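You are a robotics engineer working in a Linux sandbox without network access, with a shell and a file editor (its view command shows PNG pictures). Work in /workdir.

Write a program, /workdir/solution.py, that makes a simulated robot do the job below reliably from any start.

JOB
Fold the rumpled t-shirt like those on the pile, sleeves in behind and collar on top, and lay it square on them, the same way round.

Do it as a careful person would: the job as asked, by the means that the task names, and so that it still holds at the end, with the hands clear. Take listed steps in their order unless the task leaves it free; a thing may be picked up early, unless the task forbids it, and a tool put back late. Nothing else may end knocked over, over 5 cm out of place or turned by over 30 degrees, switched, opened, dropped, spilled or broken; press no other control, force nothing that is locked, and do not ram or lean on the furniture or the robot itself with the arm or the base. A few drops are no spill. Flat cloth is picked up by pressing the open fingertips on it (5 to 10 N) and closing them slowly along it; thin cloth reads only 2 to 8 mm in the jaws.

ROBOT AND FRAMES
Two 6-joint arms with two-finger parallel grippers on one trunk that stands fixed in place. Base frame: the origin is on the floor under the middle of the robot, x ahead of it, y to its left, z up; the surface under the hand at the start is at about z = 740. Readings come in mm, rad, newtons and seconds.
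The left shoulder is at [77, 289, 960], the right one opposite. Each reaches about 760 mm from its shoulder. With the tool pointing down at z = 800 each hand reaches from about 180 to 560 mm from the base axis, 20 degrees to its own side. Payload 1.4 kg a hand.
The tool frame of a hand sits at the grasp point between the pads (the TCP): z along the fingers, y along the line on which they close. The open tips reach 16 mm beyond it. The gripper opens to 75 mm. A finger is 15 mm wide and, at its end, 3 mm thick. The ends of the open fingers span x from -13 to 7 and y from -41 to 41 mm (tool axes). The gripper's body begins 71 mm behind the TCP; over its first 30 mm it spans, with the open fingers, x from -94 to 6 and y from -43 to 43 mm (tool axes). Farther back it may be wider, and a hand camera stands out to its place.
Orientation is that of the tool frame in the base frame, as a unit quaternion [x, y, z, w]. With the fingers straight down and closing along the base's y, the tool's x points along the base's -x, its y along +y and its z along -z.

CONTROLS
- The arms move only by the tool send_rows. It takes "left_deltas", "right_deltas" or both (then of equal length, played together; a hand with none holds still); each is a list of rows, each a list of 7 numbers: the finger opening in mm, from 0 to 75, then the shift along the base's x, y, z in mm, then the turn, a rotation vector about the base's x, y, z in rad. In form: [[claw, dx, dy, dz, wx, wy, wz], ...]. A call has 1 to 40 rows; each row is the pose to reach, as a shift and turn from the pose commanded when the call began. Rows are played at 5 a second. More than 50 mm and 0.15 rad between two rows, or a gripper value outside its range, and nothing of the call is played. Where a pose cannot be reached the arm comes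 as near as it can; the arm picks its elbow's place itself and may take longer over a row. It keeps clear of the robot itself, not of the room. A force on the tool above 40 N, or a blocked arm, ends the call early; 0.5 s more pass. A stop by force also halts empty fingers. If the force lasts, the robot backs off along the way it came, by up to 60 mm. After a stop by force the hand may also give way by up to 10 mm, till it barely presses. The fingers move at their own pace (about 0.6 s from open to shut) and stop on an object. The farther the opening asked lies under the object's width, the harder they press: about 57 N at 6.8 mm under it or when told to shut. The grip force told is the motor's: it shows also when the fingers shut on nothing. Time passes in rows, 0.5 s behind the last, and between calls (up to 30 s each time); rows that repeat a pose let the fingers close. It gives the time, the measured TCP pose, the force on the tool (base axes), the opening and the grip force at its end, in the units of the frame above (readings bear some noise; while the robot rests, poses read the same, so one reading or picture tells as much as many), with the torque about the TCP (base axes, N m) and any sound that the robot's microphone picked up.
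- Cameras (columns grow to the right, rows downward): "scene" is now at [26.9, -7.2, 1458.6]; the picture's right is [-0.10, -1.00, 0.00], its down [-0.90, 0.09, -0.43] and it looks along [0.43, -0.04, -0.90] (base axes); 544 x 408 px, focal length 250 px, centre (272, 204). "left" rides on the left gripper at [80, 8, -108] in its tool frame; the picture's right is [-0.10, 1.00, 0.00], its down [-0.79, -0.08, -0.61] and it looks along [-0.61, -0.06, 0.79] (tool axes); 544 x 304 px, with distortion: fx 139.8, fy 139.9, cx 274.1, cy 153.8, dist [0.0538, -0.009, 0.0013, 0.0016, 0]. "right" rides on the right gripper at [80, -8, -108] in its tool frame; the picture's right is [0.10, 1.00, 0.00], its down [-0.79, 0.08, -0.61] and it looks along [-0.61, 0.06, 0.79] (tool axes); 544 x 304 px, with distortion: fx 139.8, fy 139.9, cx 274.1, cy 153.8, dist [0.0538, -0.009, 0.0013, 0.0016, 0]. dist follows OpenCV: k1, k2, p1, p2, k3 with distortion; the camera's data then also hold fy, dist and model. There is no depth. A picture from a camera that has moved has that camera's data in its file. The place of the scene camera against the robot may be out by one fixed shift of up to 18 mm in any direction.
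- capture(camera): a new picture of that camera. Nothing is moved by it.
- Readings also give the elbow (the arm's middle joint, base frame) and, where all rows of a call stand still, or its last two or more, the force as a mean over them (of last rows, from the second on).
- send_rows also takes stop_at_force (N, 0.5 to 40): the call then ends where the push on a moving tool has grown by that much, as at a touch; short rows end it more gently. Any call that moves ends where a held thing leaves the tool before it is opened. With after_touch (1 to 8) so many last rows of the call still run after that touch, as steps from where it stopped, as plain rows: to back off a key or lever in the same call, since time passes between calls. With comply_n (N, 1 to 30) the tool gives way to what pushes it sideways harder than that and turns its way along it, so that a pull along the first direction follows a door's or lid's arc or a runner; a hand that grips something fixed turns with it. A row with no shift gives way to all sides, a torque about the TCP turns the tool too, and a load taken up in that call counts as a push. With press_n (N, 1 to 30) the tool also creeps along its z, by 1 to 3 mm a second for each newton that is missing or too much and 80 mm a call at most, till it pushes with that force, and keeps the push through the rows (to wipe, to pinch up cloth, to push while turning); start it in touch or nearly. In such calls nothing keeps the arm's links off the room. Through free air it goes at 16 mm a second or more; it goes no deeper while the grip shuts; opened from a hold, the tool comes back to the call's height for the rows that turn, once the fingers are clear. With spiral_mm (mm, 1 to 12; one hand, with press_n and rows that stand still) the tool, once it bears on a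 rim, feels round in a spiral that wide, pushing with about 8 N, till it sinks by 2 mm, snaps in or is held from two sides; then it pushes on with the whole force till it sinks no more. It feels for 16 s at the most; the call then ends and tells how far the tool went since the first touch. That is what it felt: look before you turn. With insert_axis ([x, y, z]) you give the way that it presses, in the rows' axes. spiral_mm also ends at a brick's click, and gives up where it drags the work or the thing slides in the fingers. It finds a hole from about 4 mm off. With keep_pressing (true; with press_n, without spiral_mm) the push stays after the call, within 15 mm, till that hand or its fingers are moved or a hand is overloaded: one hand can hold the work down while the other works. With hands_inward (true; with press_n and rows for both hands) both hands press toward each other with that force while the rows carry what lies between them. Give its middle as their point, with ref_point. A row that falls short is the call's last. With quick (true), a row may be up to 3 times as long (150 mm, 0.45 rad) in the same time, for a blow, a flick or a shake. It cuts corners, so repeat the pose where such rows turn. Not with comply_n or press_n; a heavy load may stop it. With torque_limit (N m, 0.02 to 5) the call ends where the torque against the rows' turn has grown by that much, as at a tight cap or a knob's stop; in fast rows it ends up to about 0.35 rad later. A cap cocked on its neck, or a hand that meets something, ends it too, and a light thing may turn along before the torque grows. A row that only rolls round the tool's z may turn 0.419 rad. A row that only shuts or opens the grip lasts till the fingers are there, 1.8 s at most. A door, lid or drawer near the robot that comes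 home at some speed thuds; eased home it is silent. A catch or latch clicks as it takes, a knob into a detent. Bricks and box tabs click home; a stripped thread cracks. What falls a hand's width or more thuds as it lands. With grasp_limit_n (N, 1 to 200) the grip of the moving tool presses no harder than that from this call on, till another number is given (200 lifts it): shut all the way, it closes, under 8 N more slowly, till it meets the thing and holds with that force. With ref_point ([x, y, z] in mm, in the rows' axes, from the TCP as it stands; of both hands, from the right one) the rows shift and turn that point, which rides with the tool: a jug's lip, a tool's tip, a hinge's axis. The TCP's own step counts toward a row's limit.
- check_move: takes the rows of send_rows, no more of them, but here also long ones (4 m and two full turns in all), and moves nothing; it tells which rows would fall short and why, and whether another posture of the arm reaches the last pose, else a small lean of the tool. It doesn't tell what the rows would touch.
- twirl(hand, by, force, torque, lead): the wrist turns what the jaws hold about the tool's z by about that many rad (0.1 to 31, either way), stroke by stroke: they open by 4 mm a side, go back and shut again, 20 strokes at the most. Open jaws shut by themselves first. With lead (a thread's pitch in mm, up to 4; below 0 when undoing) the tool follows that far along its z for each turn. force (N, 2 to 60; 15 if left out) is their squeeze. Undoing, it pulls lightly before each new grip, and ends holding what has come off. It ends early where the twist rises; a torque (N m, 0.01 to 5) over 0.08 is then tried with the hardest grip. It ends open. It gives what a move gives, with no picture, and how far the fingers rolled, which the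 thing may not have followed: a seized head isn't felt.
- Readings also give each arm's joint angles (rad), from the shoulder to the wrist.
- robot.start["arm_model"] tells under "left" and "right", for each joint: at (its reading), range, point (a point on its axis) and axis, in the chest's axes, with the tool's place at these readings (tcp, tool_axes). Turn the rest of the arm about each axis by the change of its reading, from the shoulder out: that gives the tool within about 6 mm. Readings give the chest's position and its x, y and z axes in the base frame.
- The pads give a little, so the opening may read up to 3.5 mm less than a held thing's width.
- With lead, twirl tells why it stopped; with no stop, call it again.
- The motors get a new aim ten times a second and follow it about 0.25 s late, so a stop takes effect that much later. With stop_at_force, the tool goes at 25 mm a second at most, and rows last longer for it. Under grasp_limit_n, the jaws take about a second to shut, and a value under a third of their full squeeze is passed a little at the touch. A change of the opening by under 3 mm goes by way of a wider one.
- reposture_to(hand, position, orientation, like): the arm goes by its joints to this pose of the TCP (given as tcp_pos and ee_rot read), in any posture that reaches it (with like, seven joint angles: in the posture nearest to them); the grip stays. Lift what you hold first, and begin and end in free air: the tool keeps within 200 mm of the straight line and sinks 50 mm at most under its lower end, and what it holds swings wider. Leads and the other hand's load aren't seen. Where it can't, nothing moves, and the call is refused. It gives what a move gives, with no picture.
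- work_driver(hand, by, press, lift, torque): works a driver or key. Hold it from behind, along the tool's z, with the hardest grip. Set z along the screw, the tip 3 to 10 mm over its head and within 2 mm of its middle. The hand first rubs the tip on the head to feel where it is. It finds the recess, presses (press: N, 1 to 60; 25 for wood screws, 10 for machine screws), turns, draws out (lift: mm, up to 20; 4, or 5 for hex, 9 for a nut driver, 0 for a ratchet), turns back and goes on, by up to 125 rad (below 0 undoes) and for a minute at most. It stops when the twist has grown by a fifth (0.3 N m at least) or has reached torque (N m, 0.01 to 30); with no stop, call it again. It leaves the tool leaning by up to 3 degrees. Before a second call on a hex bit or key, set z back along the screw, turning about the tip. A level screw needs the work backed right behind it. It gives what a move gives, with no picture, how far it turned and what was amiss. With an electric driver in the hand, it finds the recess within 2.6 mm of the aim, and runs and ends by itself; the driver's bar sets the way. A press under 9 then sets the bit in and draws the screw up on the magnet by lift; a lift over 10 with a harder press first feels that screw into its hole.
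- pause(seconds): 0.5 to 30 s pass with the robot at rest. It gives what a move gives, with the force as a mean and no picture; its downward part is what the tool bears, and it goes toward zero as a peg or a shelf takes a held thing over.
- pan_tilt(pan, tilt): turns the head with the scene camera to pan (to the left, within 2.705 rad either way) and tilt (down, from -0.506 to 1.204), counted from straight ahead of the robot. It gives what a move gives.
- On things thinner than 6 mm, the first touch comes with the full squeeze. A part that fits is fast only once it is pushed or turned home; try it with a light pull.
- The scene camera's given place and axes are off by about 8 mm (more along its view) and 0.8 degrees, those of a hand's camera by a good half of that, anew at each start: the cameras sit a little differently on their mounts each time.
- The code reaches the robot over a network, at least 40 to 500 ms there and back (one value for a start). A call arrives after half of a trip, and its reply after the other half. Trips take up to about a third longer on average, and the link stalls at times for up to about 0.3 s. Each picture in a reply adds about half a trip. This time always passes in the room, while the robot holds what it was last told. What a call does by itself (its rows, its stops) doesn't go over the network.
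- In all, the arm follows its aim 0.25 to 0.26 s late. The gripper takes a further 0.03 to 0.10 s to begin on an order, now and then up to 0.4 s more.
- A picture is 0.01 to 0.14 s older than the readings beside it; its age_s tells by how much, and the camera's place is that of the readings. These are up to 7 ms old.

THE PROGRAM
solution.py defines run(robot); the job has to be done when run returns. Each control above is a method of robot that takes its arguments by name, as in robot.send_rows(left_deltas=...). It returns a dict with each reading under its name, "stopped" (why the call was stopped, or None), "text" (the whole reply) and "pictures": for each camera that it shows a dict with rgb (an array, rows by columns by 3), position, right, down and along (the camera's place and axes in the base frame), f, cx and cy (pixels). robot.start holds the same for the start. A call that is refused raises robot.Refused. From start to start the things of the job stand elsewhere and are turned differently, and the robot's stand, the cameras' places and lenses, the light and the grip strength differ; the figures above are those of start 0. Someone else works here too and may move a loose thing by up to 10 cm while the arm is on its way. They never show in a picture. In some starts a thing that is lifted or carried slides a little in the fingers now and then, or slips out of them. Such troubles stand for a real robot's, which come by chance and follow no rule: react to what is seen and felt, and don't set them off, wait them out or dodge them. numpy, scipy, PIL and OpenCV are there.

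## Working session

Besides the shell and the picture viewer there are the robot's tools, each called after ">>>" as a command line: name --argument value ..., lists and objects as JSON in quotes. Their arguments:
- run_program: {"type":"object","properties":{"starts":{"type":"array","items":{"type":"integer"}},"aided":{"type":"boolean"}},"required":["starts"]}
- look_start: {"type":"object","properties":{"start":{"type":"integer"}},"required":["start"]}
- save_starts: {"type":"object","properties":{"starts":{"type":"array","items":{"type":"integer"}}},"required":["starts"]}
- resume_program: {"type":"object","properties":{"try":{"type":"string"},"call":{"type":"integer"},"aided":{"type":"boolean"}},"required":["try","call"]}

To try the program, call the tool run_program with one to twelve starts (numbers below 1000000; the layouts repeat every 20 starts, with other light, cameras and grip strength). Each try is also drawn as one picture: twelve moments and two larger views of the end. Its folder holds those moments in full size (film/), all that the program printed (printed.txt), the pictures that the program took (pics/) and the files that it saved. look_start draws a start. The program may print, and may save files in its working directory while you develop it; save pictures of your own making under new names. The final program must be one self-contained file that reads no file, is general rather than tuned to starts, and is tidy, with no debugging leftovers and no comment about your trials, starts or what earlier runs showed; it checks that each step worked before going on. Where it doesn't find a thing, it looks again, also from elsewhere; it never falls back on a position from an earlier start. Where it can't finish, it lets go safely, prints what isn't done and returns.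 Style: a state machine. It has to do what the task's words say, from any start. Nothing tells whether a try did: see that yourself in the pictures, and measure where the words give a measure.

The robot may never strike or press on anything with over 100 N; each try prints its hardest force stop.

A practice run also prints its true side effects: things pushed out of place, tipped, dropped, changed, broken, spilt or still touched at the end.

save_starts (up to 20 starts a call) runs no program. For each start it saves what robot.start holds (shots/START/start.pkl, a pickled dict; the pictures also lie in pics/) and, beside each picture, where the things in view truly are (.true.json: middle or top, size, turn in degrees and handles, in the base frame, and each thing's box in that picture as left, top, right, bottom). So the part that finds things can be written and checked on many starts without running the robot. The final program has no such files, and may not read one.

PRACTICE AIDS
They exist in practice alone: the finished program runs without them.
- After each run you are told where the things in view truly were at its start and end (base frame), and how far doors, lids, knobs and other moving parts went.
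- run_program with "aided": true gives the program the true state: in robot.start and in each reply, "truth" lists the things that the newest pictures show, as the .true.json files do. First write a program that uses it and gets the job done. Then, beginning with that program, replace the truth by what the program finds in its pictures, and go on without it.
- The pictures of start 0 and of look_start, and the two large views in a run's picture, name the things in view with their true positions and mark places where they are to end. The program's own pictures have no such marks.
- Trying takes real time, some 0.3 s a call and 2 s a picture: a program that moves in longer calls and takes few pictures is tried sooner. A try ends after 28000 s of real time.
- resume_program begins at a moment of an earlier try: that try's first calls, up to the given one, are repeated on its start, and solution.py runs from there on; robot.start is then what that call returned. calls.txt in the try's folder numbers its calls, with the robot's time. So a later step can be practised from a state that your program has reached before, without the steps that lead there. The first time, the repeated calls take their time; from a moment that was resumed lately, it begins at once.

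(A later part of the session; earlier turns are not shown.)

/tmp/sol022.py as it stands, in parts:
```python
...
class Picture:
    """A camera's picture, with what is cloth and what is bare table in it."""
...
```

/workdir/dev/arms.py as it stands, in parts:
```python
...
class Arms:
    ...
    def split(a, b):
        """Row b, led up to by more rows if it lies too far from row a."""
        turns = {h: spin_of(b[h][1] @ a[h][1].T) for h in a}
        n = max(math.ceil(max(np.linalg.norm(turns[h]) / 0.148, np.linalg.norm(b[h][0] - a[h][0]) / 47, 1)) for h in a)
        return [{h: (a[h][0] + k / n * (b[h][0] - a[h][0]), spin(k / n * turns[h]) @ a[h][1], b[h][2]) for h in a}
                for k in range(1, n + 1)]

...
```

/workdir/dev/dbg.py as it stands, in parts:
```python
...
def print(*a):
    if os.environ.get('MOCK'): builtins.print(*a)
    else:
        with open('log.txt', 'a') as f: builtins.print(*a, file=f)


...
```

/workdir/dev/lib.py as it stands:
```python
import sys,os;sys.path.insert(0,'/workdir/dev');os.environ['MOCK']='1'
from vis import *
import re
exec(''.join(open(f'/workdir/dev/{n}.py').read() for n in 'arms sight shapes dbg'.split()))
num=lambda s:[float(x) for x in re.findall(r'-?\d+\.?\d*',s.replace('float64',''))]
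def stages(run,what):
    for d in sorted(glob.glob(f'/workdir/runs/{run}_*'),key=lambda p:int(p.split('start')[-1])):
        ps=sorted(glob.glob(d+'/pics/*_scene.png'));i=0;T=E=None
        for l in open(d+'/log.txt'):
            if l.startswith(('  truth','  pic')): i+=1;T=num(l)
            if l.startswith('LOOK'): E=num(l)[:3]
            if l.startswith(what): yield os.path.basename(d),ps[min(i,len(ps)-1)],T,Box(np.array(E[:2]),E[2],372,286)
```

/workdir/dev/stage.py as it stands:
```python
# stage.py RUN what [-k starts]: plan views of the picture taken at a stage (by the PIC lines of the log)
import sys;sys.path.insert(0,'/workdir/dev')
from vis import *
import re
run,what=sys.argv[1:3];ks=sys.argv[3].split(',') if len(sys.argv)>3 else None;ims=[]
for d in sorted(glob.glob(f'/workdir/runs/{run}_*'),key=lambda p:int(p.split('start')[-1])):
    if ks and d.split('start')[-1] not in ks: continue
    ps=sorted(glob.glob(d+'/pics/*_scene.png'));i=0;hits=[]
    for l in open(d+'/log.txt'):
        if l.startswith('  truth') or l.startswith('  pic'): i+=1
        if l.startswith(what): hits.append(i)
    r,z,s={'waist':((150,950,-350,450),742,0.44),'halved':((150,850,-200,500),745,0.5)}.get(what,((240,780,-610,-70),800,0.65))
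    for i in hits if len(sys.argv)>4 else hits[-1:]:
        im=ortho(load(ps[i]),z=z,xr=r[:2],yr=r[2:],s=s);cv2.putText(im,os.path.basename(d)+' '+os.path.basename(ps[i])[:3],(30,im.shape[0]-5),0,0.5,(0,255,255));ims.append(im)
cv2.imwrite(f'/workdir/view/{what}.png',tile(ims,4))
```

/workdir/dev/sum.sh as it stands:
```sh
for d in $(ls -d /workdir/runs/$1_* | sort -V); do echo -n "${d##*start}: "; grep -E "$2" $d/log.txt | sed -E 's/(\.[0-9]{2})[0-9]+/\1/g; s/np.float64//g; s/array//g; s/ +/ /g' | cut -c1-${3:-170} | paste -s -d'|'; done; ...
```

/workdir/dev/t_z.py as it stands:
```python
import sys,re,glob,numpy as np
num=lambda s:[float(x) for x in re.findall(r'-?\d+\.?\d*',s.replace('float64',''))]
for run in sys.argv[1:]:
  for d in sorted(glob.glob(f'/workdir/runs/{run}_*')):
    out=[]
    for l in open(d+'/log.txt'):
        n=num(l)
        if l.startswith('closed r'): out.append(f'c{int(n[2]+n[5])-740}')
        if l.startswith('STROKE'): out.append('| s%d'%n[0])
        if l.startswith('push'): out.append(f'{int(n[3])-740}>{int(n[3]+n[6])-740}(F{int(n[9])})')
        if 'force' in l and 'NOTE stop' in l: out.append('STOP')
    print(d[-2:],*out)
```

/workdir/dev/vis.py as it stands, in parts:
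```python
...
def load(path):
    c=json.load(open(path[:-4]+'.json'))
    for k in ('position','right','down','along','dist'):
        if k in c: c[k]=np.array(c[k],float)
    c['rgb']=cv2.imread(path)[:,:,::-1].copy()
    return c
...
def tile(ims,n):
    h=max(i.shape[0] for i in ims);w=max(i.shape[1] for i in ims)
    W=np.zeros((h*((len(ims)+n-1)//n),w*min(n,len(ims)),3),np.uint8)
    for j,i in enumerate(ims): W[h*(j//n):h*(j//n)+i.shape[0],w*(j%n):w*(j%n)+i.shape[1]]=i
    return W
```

```bash
cd /workdir; python3 dev/lay.py 033 1; sh dev/sum.sh 033 "^waist|FAIL|NOTE|Not done" 150; python3 dev/t_open.py 033; python3 dev/t_z.py 033; python3 dev/stage.py 033 FINAL; python3 dev/stage.py 033 halved; python3 dev/stage.py 033 waist
```

```text
100 5lag30 pf 161 L 384,-12 pf 161 L 384,-12 
   held L -152,-122 R 82,-107 4.5 neck 159,23 far 7,4 bey -14,10,-6,3 cr 4 sh 27,15 fs 160 lag 30 
   held L -164,-121 R 72,-106 4.5 neck 147,27 far 3,7 bey -25,8,8,3 cr 4 sh 14,16 fs 152 lag 30 NOTE ["right hand out of reach, approached as 
   FINAL neck 148,29 hem 75,9 91,5 slv 17,85 1,-25 top 814 corn -172,-136 -209,128 141,139 168,-49 far -2,-8 bey -20,-1,0,16 cr 4 sh 16,8 
101 2lag10 pf 129 L 344,-64 pf 129 L 344,-64 
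   held L -154,-119 R 94,-115 4.9 neck 130,46 far 0,3 bey -38,8,-3,1 cr 5 sh -19,10 fs 140 lag 10 
   held L -124,-119 R 127,-117 4.7 neck 154,47 far 9,15 bey -7,16,-4,1 cr 5 sh -1,4 fs 166 lag 19 
   held L -115,-119 R 136,-114 4.7 neck 157,51 far -3,8 bey -5,9,-5,1 cr 6 sh 10,5 fs 162 lag 36 early
   FINAL neck 158,54 hem 117,41 144,7 slv 73,25 -47,-48 top 822 corn -121,-136 -198,119 153,131 179,-93 far -3,7 bey -4,9,-4,2 cr 9 sh 9,3 
102 19lag30 pf 145 L 360,48 pf 145 L 360,48 
   held L -132,-125 R 98,-124 7.9 neck 184,-15 far -13,-3 bey 18,-2,-6,28 cr 11 sh 47,-13 fs 186 lag 30 
   held L -166,-108 R 67,-109 7.6 neck 145,4 far -3,2 bey -20,2,-5,12 cr 7 sh 17,1 fs 149 lag 30 
   FINAL neck 146,7 hem 106,57 67,-25 slv 30,-55 32,-37 top 824 corn -180,125 -192,-116 123,-140 131,136 far -4,2 bey -24,4,-2,18 cr 8 sh 6,-1 
103 1lag30 pf 152 L 374,12 pf 152 L 374,14 left held thing left the tool; the commanded  left held thing left the tool; the commanded  
   held L -138,-123 R 106,-115 5.3 neck 169,7 far -3,-4 bey 7,-1,-5,3 cr 4 sh 34,10 fs 162 lag 30 
   held L -161,-125 R 87,-118 5.3 neck 149,8 far 1,3 bey -13,5,-6,3 cr 5 sh 14,8 fs 147 lag 30 
   FINAL neck 150,9 hem 93,50 67,-42 slv 55,-1 14,-42 top 821 corn -185,-131 -185,129 139,144 140,-120 far 0,4 bey -17,5,-4,3 cr 5 sh 9,7 
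104 5lag30 pf 146 L 354,24 pf 146 L 354,24 left held thing left the tool; the commanded  left held thing left the tool; the commanded  
   held L -153,-124 R 95,-121 5.4 neck 155,7 far -4,-14 bey -19,-1,-12,-3 cr 5 sh 16,-5 fs 138 lag 30 
   held L -153,-125 R 95,-120 5.4 neck 153,11 far -5,-5 bey -20,-4,-6,-2 cr 6 sh 12,-4 fs 135 lag 30 
   FINAL neck 154,14 hem 94,74 67,-10 slv 70,30 -10,-49 top 823 corn -190,-124 -197,131 131,-151 137,136 far -5,-4 bey -28,-4,-7,-3 cr 6 sh 11,-3 
105 5lag30 pf 159 L 379,-4 pf 159 L 378,-2 
   held L -159,-127 R 95,-116 7.5 neck 161,3 far -5,-2 bey -3,0,-1,6 cr 5 sh 21,-5 fs 153 lag 30 
   FINAL neck 162,5 hem 68,25 108,-16 slv 53,56 0,-53 top 828 corn -171,-132 -190,123 148,-143 149,117 far -5,-2 bey -5,0,0,6 cr 4 sh 18,-5 
106 4lag10 pf 136 L 354,46 pf 136 L 354,48 
   held L -156,-120 R 85,-122 7.0 neck 175,-54 far 1,-2 bey 8,16,-2,12 cr 17 sh 26,-41 fs 175 lag 10 
   held L -166,-115 R 72,-117 7.0 neck 162,-48 far 19,16 bey -1,26,-2,4 cr 13 sh 13,-36 fs 166 lag 10 
   held L -161,-117 R 76,-117 7.0 neck 164,-48 far -7,-12 bey -1,-5,-2,4 cr 15 sh 17,-36 fs 175 lag 13 early
   FINAL neck 166,-47 hem 180,114 86,17 slv 40,64 50,-9 top 817 corn -138,134 -178,-128 144,-166 179,119 far -6,-12 bey 0,-5,-1,18 cr 17 sh 16,-39 
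107 1lag30 pf 131 L 337,42 pf 131 L 337,42 
   held L -143,-121 R 110,-116 8.1 neck 149,15 far 13,4 bey -2,14,-5,5 cr 6 sh 8,-17 fs 139 lag 30 
   FINAL neck 150,19 hem 91,52 124,-10 slv 65,56 -53,-10 top 812 corn -154,-139 -208,139 122,139 149,-131 far 13,5 bey -4,15,-3,5 cr 7 sh 8,-16 
108 4lag10 NOTE ["left hand out of reach, approached as  pf 136 L 358,6 pf 136 L 357,6 
   held L -142,-131 R 104,-117 5.5 neck 159,-17 far 5,10 bey 10,11,-2,6 cr 9 sh 25,-27 fs 157 lag 10 
   held L -152,-129 R 94,-116 5.5 neck 147,-13 far 3,12 bey -4,13,-2,5 cr 7 sh 8,-25 fs 148 lag 10 
   FINAL neck 149,-12 hem 108,53 117,-32 slv 46,60 14,-13 top 824 corn -170,142 -178,-131 127,145 140,-147 far 3,12 bey -10,13,1,9 cr 8 sh 7,-23 
109 12lag10 pf 143 L 350,24 pf 143 L 350,24 FAIL take_up something was moved while the ha pf 143 L 350,24 pf 143 L 350,24 FAIL take_up something was moved while the ha pf 143 L 350,24 pf 143 L 350,24 FAIL take_up something was moved while the ha pf 143 L 350,24 pf 143 L 350,24 FAIL take_up something was moved while the ha pf 143 L 350,24 pf 143 L 350,24 FAIL take_up something was moved while the ha 
110 10lag10 right held thing left the tool; the commanded right held thing left the tool; the commanded pf 134 L 343,30 pf 134 L 343,30 pf 134 L 343,30 
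   held L -167,-119 R 64,-113 6.6 neck 142,-19 far 7,-4 bey -23,10,-6,-2 cr 6 sh 1,-21 fs 141 lag 10 
   held L -151,-120 R 78,-113 6.5 neck 156,-18 far 8,3 bey -11,12,-6,-2 cr 8 sh 12,-21 fs 153 lag 10 
   FINAL neck 159,-12 hem 125,66 119,11 slv 35,78 5,-15 top 833 corn -164,-146 -164,129 127,143 153,-136 far 6,2 bey -23,11,-6,2 cr 8 sh 11,-22 
111 1lag30 pf 140 L 355,28 pf 140 L 354,28 right held thing left the tool; the commanded right held thing left the tool; the commanded 
   held L -141,-125 R 103,-114 5.5 neck 174,3 far -2,10 bey -2,11,-7,3 cr 4 sh 33,2 fs 165 lag 30 
   held L -159,-127 R 85,-115 5.3 neck 156,5 far 1,16 bey -18,17,-8,1 cr 3 sh 12,-2 fs 139 lag 30 
   held L -155,-125 R 90,-115 5.3 neck 162,7 far 2,14 bey -10,15,-7,2 cr 3 sh 18,-1 fs 145 lag 30 
   FINAL neck 162,8 hem 99,63 88,-22 slv 63,43 39,-22 top 814 corn -177,-135 -188,136 140,160 143,-139 far 3,14 bey -15,15,-6,1 cr 3 sh 18,1 
100: waist [252.1 20. ] 0.02 2.2 {'left': 227.0, 'right': 247.0} 273 [425.5 -12.2]| NOTE ["right hand out of reach, approached as far as the arm can: row 1 (row 1: the arm can't take that pose from this posture; short by 0.0 mm and 0
101: waist [248.1 -10. ] 0.03 0.9 {'left': 223.0, 'right': 234.0} 270 [420.9 -6.9]
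102: waist [254.5 2. ] 0.03 1.3 {'left': 208.0, 'right': 233.0} 284 [441. -28.2]
103: waist [248.3 -26. ] 0.06 2.2 {'left': 203.0, 'right': 219.0} 266 [415.1 -34.4]| NOTE ['stopped in row 17 (left hand): the held thing left the tool; the commanded pose is now the measured one']| NOTE stopped in row 17 (left hand): the held thing left the tool; the commanded pose is now the measured one
104: waist [255. -8.] -0.01 3.8 {'left': 228.0, 'right': 219.0} 253 [396.9 -0.1]| NOTE ['stopped in row 15 (left hand): the held thing left the tool; the commanded pose is now the measured one']| NOTE stopped in row 15 (left hand): the held thing left the tool; the commanded pose is now the measured one
105: waist [260.1 -4. ] 0.05 0.7 {'left': 211.0, 'right': 240.0} 274 [427.3 -17.2]
106: waist [266.6 -2. ] 0.02 2.2 {'left': 241.0, 'right': 227.0} 271 [423.2 3. ]|Not done: the shirt lies on the pile, but not neatly.
107: waist [243.6 13. ] 0.01 0.8 {'left': 207.0, 'right': 234.0} 275 [429.1 -1.3]
108:  NOTE ["left hand out of reach, approached as far as the arm can: row 1 (row 1: the arm can't take that pose from this posture; short by 0.0 mm and 0.|waist [247.8 3. ] -0.02 1.3 {'left': 212.0, 'right': 243.0} 288 [450.2 -24.6]
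109: waist [261.1 13. ] -0.06 2.7 {'left': 213.0, 'right': 229.0} 271 [422.2 -13. ]|FAIL take_up something was moved while the hands were on their way|FAIL take_up something was moved while the hands were on their way|FAIL take_up something was moved while the hands were on their way|FAIL take_up something was moved while the hands were on their way|FAIL take_up something was moved while the hands were on their way|Not done: the shirt is not folded and laid on the pile.
110:  NOTE ['stopped in row 17 (right hand): the held thing left the tool; the commanded pose is now the measured one']| NOTE stopped in row 17 (right hand): the held thing left the tool; the commanded pose is now the measured one|waist [274.6 69. ] 0.02 3.0 {'left': 227.0, 'right': 232.0} 271 [422.7 7.1]
111: waist [269.4 -10. ] 0.05 2.2 {'left': 205.0, 'right': 249.0} 267 [417.4 -25.8]| NOTE ['stopped in row 17 (right hand): the held thing left the tool; the commanded pose is now the measured one']| NOTE stopped in row 17 (right hand): the held thing left the tool; the commanded pose is now the measured one
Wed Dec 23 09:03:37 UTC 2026
06 [(3.1, 56), (2.3, 57)] [4.3, 7.0] laid 7.0 left [3.1, 5.1] pf 136 L 354,48 bey2 -1 hem 178,112 91,11 | halved hem 313,166 290,-268
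02 [(3.6, 42), (3.6, 48)] [4.6, 8.2] laid 7.9 left [2.0, 4.0] pf 145 L 360,48 bey2 -5 hem 138,61 107,-43 | halved hem 261,192 272,-206
10 [(4.0, 21), (3.0, 51)] [4.6, 6.7] laid 6.6 left [4.8] pf 134 L 343,30 bey2 -5 hem 118,63 106,-5 | halved hem 274,200 315,-246
00 [(2.5, 56), (3.0, 57)] [5.0] laid 4.5 left [5.0] pf 161 L 384,-12 bey2 -5 hem 79,17 103,3 | halved hem 289,196 295,-257
03 [(3.6, 51), (3.8, 51)] [5.3] laid 5.3 left [4.3] pf 152 L 374,14 bey2 -5 hem 105,33 90,-41 | halved hem 273,187 270,-247
04 [(3.4, 42), (3.4, 42)] [5.4] laid 5.4 left [3.4, 6.5] pf 146 L 354,24 bey2 -11 hem 84,49 70,-15 | halved hem 260,169 250,-258
01 [(3.4, 55), (2.9, 49)] [5.5] laid 4.9 left [4.4] pf 129 L 344,-64 bey2 -3 hem 90,26 119,9 | halved hem 286,81 315,-349
11 [(3.5, 47), (3.5, 52)] [5.8] laid 5.5 left [7.1] pf 140 L 354,28 bey2 -7 hem 113,64 105,-27 | halved hem 257,216 284,-235
08 [(3.3, 55), (3.0, 58)] [5.9] laid 5.5 left [5.9] pf 136 L 357,6 bey2 -1 hem 111,54 124,-34 | halved hem 283,202 296,-237
05 [(3.2, 56), (3.0, 60)] [7.8] laid 7.5 left [4.2] pf 159 L 378,-2 bey2 0 hem 68,25 108,-18 | halved hem 232,167 298,-236
07 [(3.5, 54), (2.9, 54)] [8.1] laid 8.1 left [4.9] pf 131 L 337,42 bey2 -4 hem 91,51 124,-11 | halved hem 277,213 275,-214
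00 c6 c-1 | s-1 14>14(F5) 11>5(F0) c6 | s1 19>10(F4) 19>6(F-1)
01 c9 c-1 | s-1 14>12(F8) 13>3(F1) c4 | s1 19>12(F0) 18>7(F1)
02 c3 c1 | s-1 14>10(F1) 14>7(F1) c1 c2 | s1 19>23(F0) 8>8(F9)
03 c0 c1 | s-1 14>11(F1) 14>8(F1) c3 | s1 19>18(F1) 12>8(F-2)
04 c1 c0 | s-1 14>11(F1) 14>7(F-1) c3 | s1 19>18(F1) 12>8(F1)
05 c1 c0 | s-1 14>12(F0) 13>6(F0) c6 | s1 19>11(F2) 19>8(F5)
06 c0 c1 | s-1 14>11(F0) 14>7(F0) c3 c2 | s1 19>9(F3) 19>4(F-1)
07 c7 c0 | s-1 14>11(F1) 14>7(F0) c5 | s1 19>10(F2) 19>6(F0)
08 c0 c0 | s-1 14>9(F0) 14>6(F-3) c1 | s1 19>11(F1) 19>7(F-2)
09 c0 c1 | s-1 14>12(F1) 13>5(F-2) | s1 19>13(F0) 17>9(F-2)
10 c9 c6 | s1 19>16(F1) 14>7(F0) | s-1 14>10(F1) 14>7(F1) c8 c8 | s1 19>25(F1) 8>9(F-1)
11 c1 c1 | s-1 14>9(F1) 14>6(F-2) c6 | s1 19>18(F1) 12>9(F-1)
```

View /workdir/view/FINAL.png

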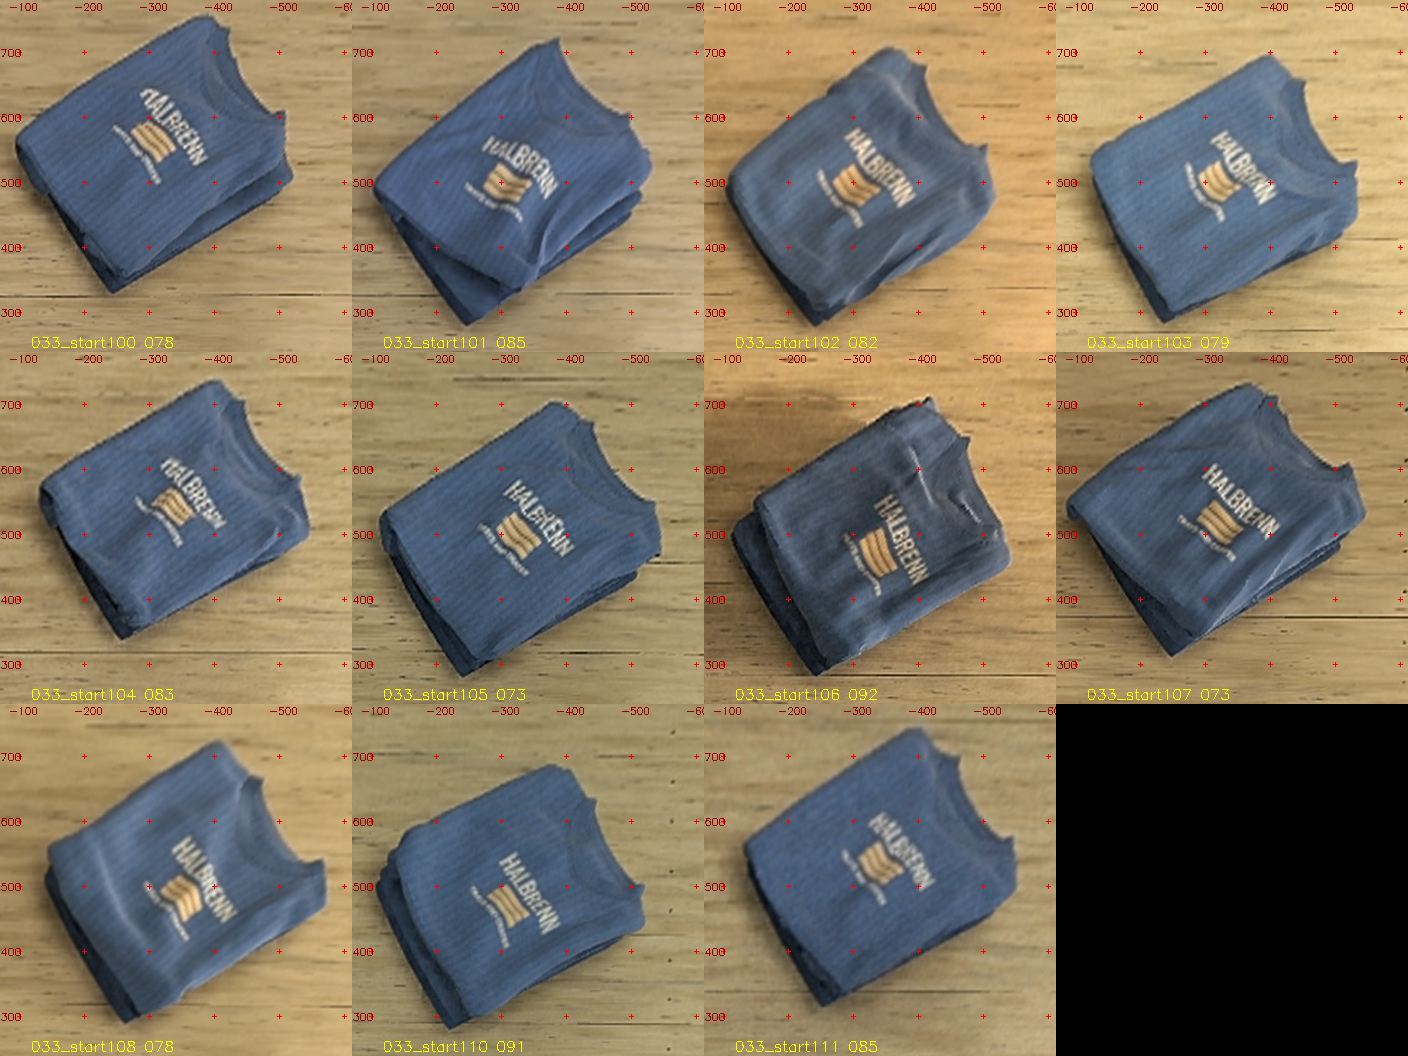

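View /workdir/view/halved.png

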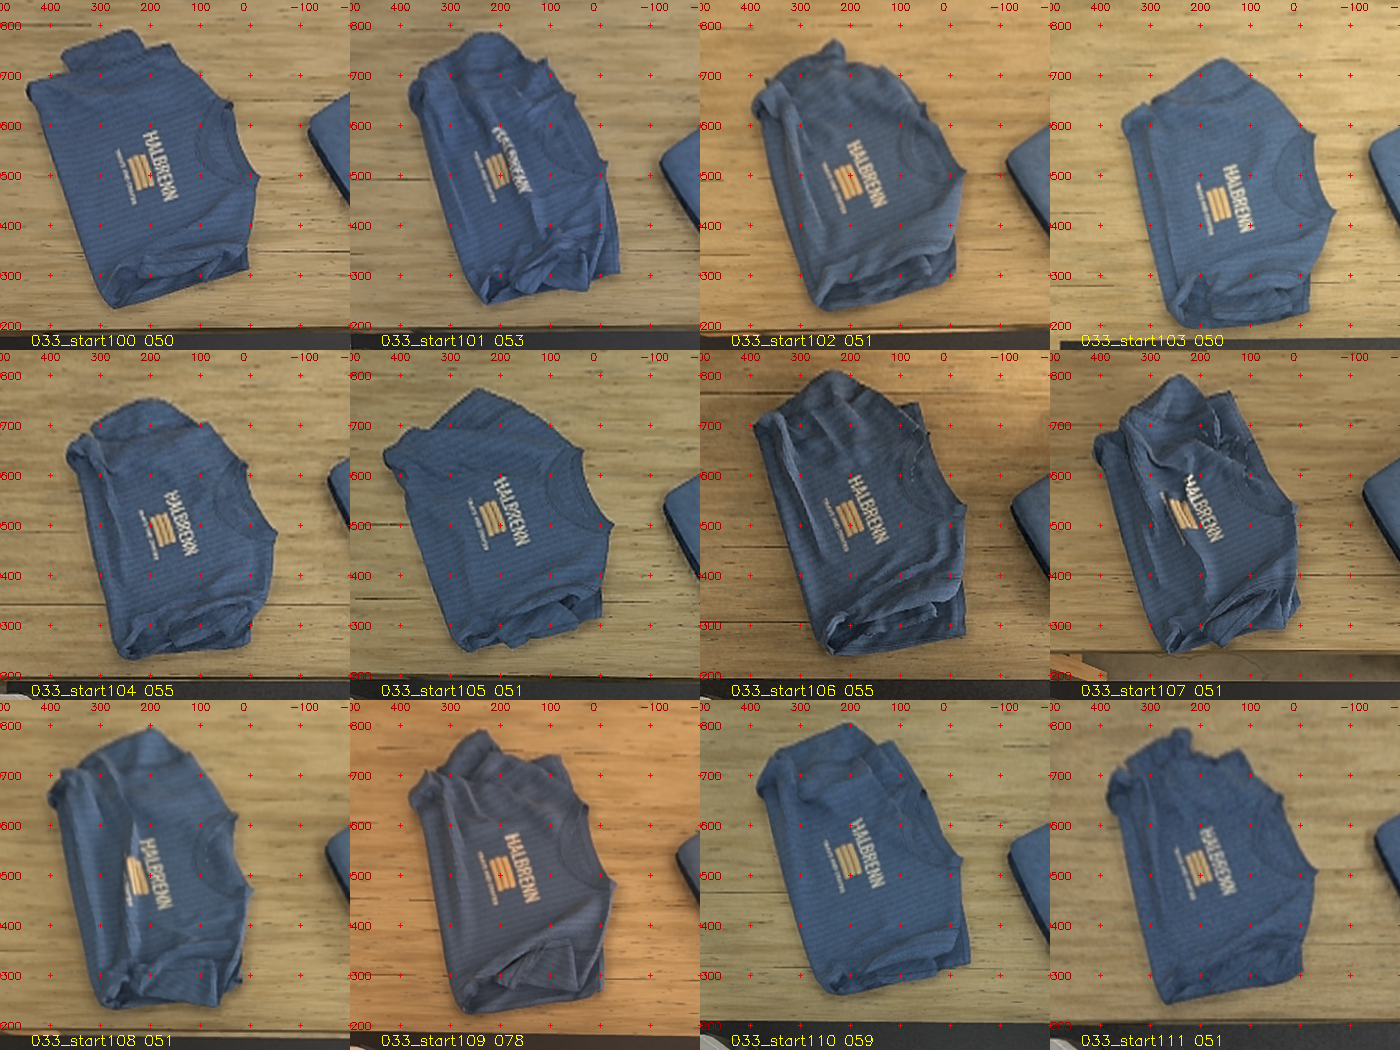

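```bash
cd /workdir && grep -h moved runs/03[23]*/log.txt | grep -v -e FAIL -e take_up | awk '{print $2}' | sort -n | tail -12 | paste -s; ls runs/033_start109/pics/*scene.png | paste -s; cat > /tmp/t.py <<'E'
import sys;sys.path.insert(0,'/workdir/dev')
from lib import *
ps=sorted(glob.glob('/workdir/runs/033_start109/pics/*scene.png'))
a,b=Picture(load(ps[6])),Picture(load(ps[7]))
for p in (a,b):
    c=cv2.GaussianBlur(np.float32(p.rgb),(0,0),.7)+8;t=np.log(c[...,2]/c[...,0]);print((t-p.tint).mean(),((t>0.15)&(c[...,2]>60)).sum(),p.tint[200,180],t[200,180])
ims=[]
for p in (a,b):
    im=p.rgb[...,::-1].copy();ims.append(im.copy());im[p.cloth>0]=(0,255,0);ims.append(im)
cv2.imwrite('/workdir/view/a.png',tile(ims,2))
E
python3 /tmp/t.py
```

```text
0.0	0.0	0.0	0.0	refused	184.0	308.0	6708.0	6736.0	6820.0	6896.0	6932.0
runs/033_start109/pics/000_scene.png	runs/033_start109/pics/003_scene.png	runs/033_start109/pics/008_scene.png	runs/033_start109/pics/025_scene.png	runs/033_start109/pics/027_scene.png	runs/033_start109/pics/043_scene.png	runs/033_start109/pics/051_scene.png	runs/033_start109/pics/053_scene.png	runs/033_start109/pics/058_scene.png	runs/033_start109/pics/060_scene.png	runs/033_start109/pics/065_scene.png	runs/033_start109/pics/067_scene.png	runs/033_start109/pics/072_scene.png	runs/033_start109/pics/074_scene.png	runs/033_start109/pics/078_scene.png	runs/033_start109/pics/080_scene.png	runs/033_start109/pics/084_scene.png	runs/033_start109/pics/091_scene.png	runs/033_start109/pics/093_scene.png
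0.16166902 7990 -0.011847079 0.14982195
0.1639078 5648 -0.018433377 0.14547445
```

View /workdir/view/a.png

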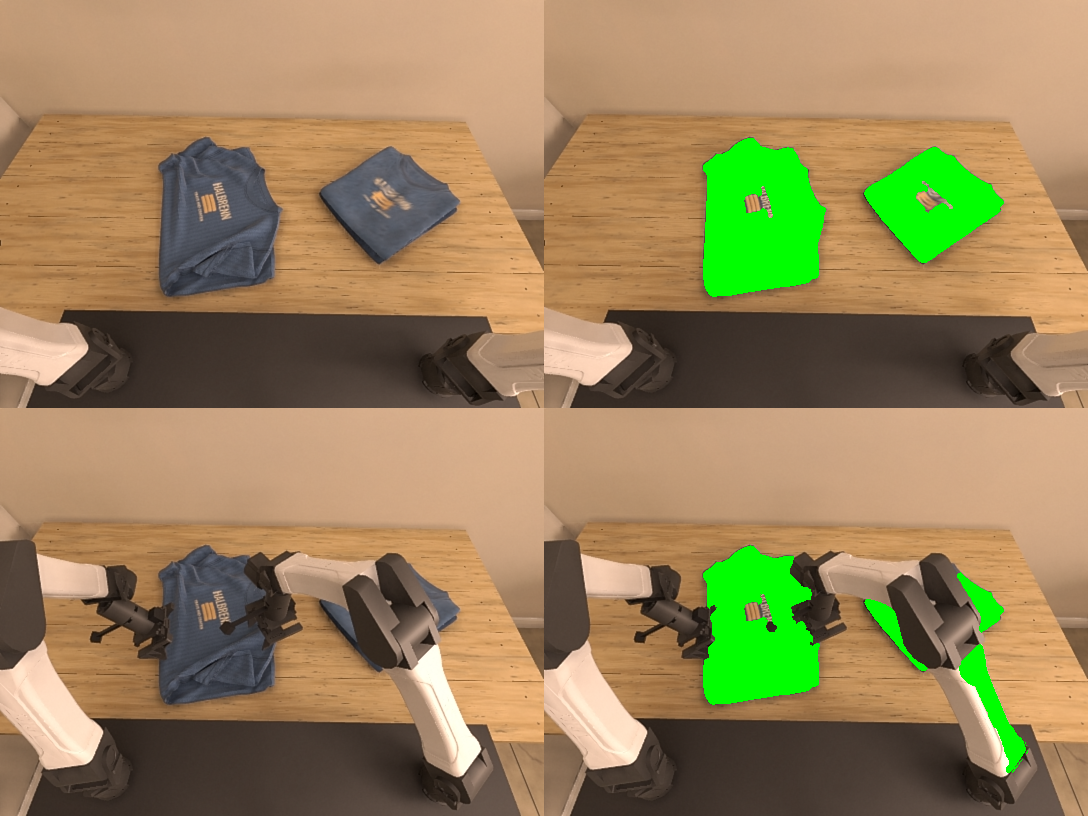

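```bash
cd /workdir && cat > dev/t_tint.py <<'E'
import sys;sys.path.insert(0,'/workdir/dev')
from lib import *
import builtins
seen={}
for d in sorted(glob.glob('/workdir/runs/0[23]*')):
    k=int(d.split('start')[-1])
    if k in seen or len(glob.glob(d+'/pics/*_left.png'))<4: continue
    row=[]
    for cam,i in (('scene',2),('left',3),('right',3)):
        rgb=load(sorted(glob.glob(d+f'/pics/*_{cam}.png'))[i])['rgb'];c=cv2.GaussianBlur(np.float32(rgb),(0,0),.7)+8;t=np.log(c[...,2]/c[...,0]);lit=c.max(2)>60
        hi=np.percentile(t[lit],98);ref=np.median(t[lit&(t>hi-0.2)]);b=(t>0.15)&(c[...,2]>60);old=np.median(t[b]) if b.sum()>200 else 9
        lo=np.percentile(t[lit],10);wood=np.median(t[lit&(t<lo+0.15)])
        row+=[ref,old,ref-wood,np.median(c.mean(2)[lit&(t>hi-0.2)])/100]
    seen[k]=row
A=np.array(list(seen.values()));np.set_printoptions(precision=2)
builtins.print(len(A));builtins.print(np.percentile(A,[0,2,10,50,90,98,100],axis=0))
builtins.print(np.percentile(A[:,0::4]-A[:,1::4],[0,2,10,50,90,98,100],axis=0))
K=np.array(list(seen))
for j in (0,2,3,4,6,7,8,10,11): builtins.print(j,K[np.argsort(A[:,j])[:5]])
E
python3 dev/t_tint.py
```

```text
81
[[0.15 0.17 0.83 0.72 0.08 0.18 0.77 0.76 0.17 0.19 0.73 0.76]
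 [0.23 0.24 0.84 0.76 0.14 0.2  0.78 0.77 0.17 0.2  0.73 0.8 ]
 [0.28 0.28 0.85 0.78 0.23 0.23 0.79 0.83 0.22 0.23 0.75 0.84]
 [0.37 0.37 0.86 0.93 0.32 0.32 0.81 0.97 0.31 0.31 0.77 1.01]
 [0.45 0.45 0.87 1.09 0.4  0.4  0.83 1.14 0.39 0.39 0.8  1.2 ]
 [0.48 0.48 0.88 1.21 0.42 0.42 0.84 1.25 0.42 0.42 0.81 1.29]
 [0.48 0.48 0.88 1.31 0.49 0.48 0.84 1.3  0.55 0.54 0.81 1.38]]
[[-0.02 -0.1  -0.03]
 [-0.   -0.05 -0.02]
 [-0.   -0.   -0.01]
 [ 0.    0.    0.  ]
 [ 0.    0.    0.01]
 [ 0.    0.01  0.01]
 [ 0.    0.01  0.01]]
0 [109  22   3   6  35]
2 [17 60  3 48  1]
3 [52 66 51  7 54]
4 [43 74  3 38 35]
6 [100  57  60  67  17]
7 [106  54  10  51  29]
8 [ 3 29 65 67  6]
10 [107  67  47  45  92]
11 [105  51  71 108  92]
```

```bash
cd /workdir; ls; ls dev; wc -l dev/*.py; cat dev/mk.sh; cat dev/e.py
```

```text
dev
pics
runs
shots
solution.py
start0
view
arms.py
dbg.py
e.py
e007.py
e014.py
e015.py
e017.py
ed.py
hands.py
job.py
job018.py
job019.py
job020.py
job022.py
job024.py
job025.py
job026.py
job030.py
job032.py
job033.py
kin.py
last.py
lay.py
lib.py
lib0.py
mk.sh
mock.py
ops.py
ops014.py
ops017.py
shapes.py
shapes017.py
shapes018.py
sheet.py
sight.py
sight017.py
stage.py
sum.sh
t_9.py
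t_b.py
t_col.py
t_fing.py
t_fs.py
t_heap.py
t_hem.py
t_l.py
t_lays.py
t_open.py
t_pile.py
t_pr.py
t_reg.py
t_shear.py
t_side.py
t_taut.py
t_tint.py
t_w.py
t_z.py
vis.py
   287 dev/arms.py
    51 dev/dbg.py
     4 dev/e.py
    31 dev/e007.py
    30 dev/e014.py
    42 dev/e015.py
    51 dev/e017.py
     4 dev/ed.py
     9 dev/hands.py
   416 dev/job.py
   345 dev/job018.py
   327 dev/job019.py
   334 dev/job020.py
   342 dev/job022.py
   344 dev/job024.py
   355 dev/job025.py
   344 dev/job026.py
   349 dev/job030.py
   409 dev/job032.py
   416 dev/job033.py
    23 dev/kin.py
    14 dev/last.py
    19 dev/lay.py
    12 dev/lib.py
   140 dev/lib0.py
    38 dev/mock.py
    95 dev/ops.py
    90 dev/ops014.py
    95 dev/ops017.py
   327 dev/shapes.py
   117 dev/shapes017.py
   296 dev/shapes018.py
    17 dev/sheet.py
   155 dev/sight.py
   118 dev/sight017.py
    15 dev/stage.py
    17 dev/t_9.py
     7 dev/t_b.py
     6 dev/t_col.py
    13 dev/t_fing.py
    27 dev/t_fs.py
     7 dev/t_heap.py
    20 dev/t_hem.py
    23 dev/t_l.py
    22 dev/t_lays.py
    23 dev/t_open.py
     8 dev/t_pile.py
    19 dev/t_pr.py
    20 dev/t_reg.py
    18 dev/t_shear.py
    11 dev/t_side.py
    24 dev/t_taut.py
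    19 dev/t_tint.py
    27 dev/t_w.py
    12 dev/t_z.py
    31 dev/vis.py
  6415 total
cd /workdir; cat dev/arms.py dev/sight.py dev/shapes.py dev/dbg.py dev/e.py dev/job.py > solution.py; MOCK=1 python3 dev/mock.py "$@" > /tmp/mock.txt 2>&1; grep -E "unreach|JUMP|FAST|TIME|Error|line|FAIL|GAP|CAMLOW" /tmp/mock.txt | awk '!s[$0]++' | head -40; date
V = {}
def variant(robot):
    V.update(lag=[10, 30][layout(robot) % 2])
    print('VAR', layout(robot), V)
```

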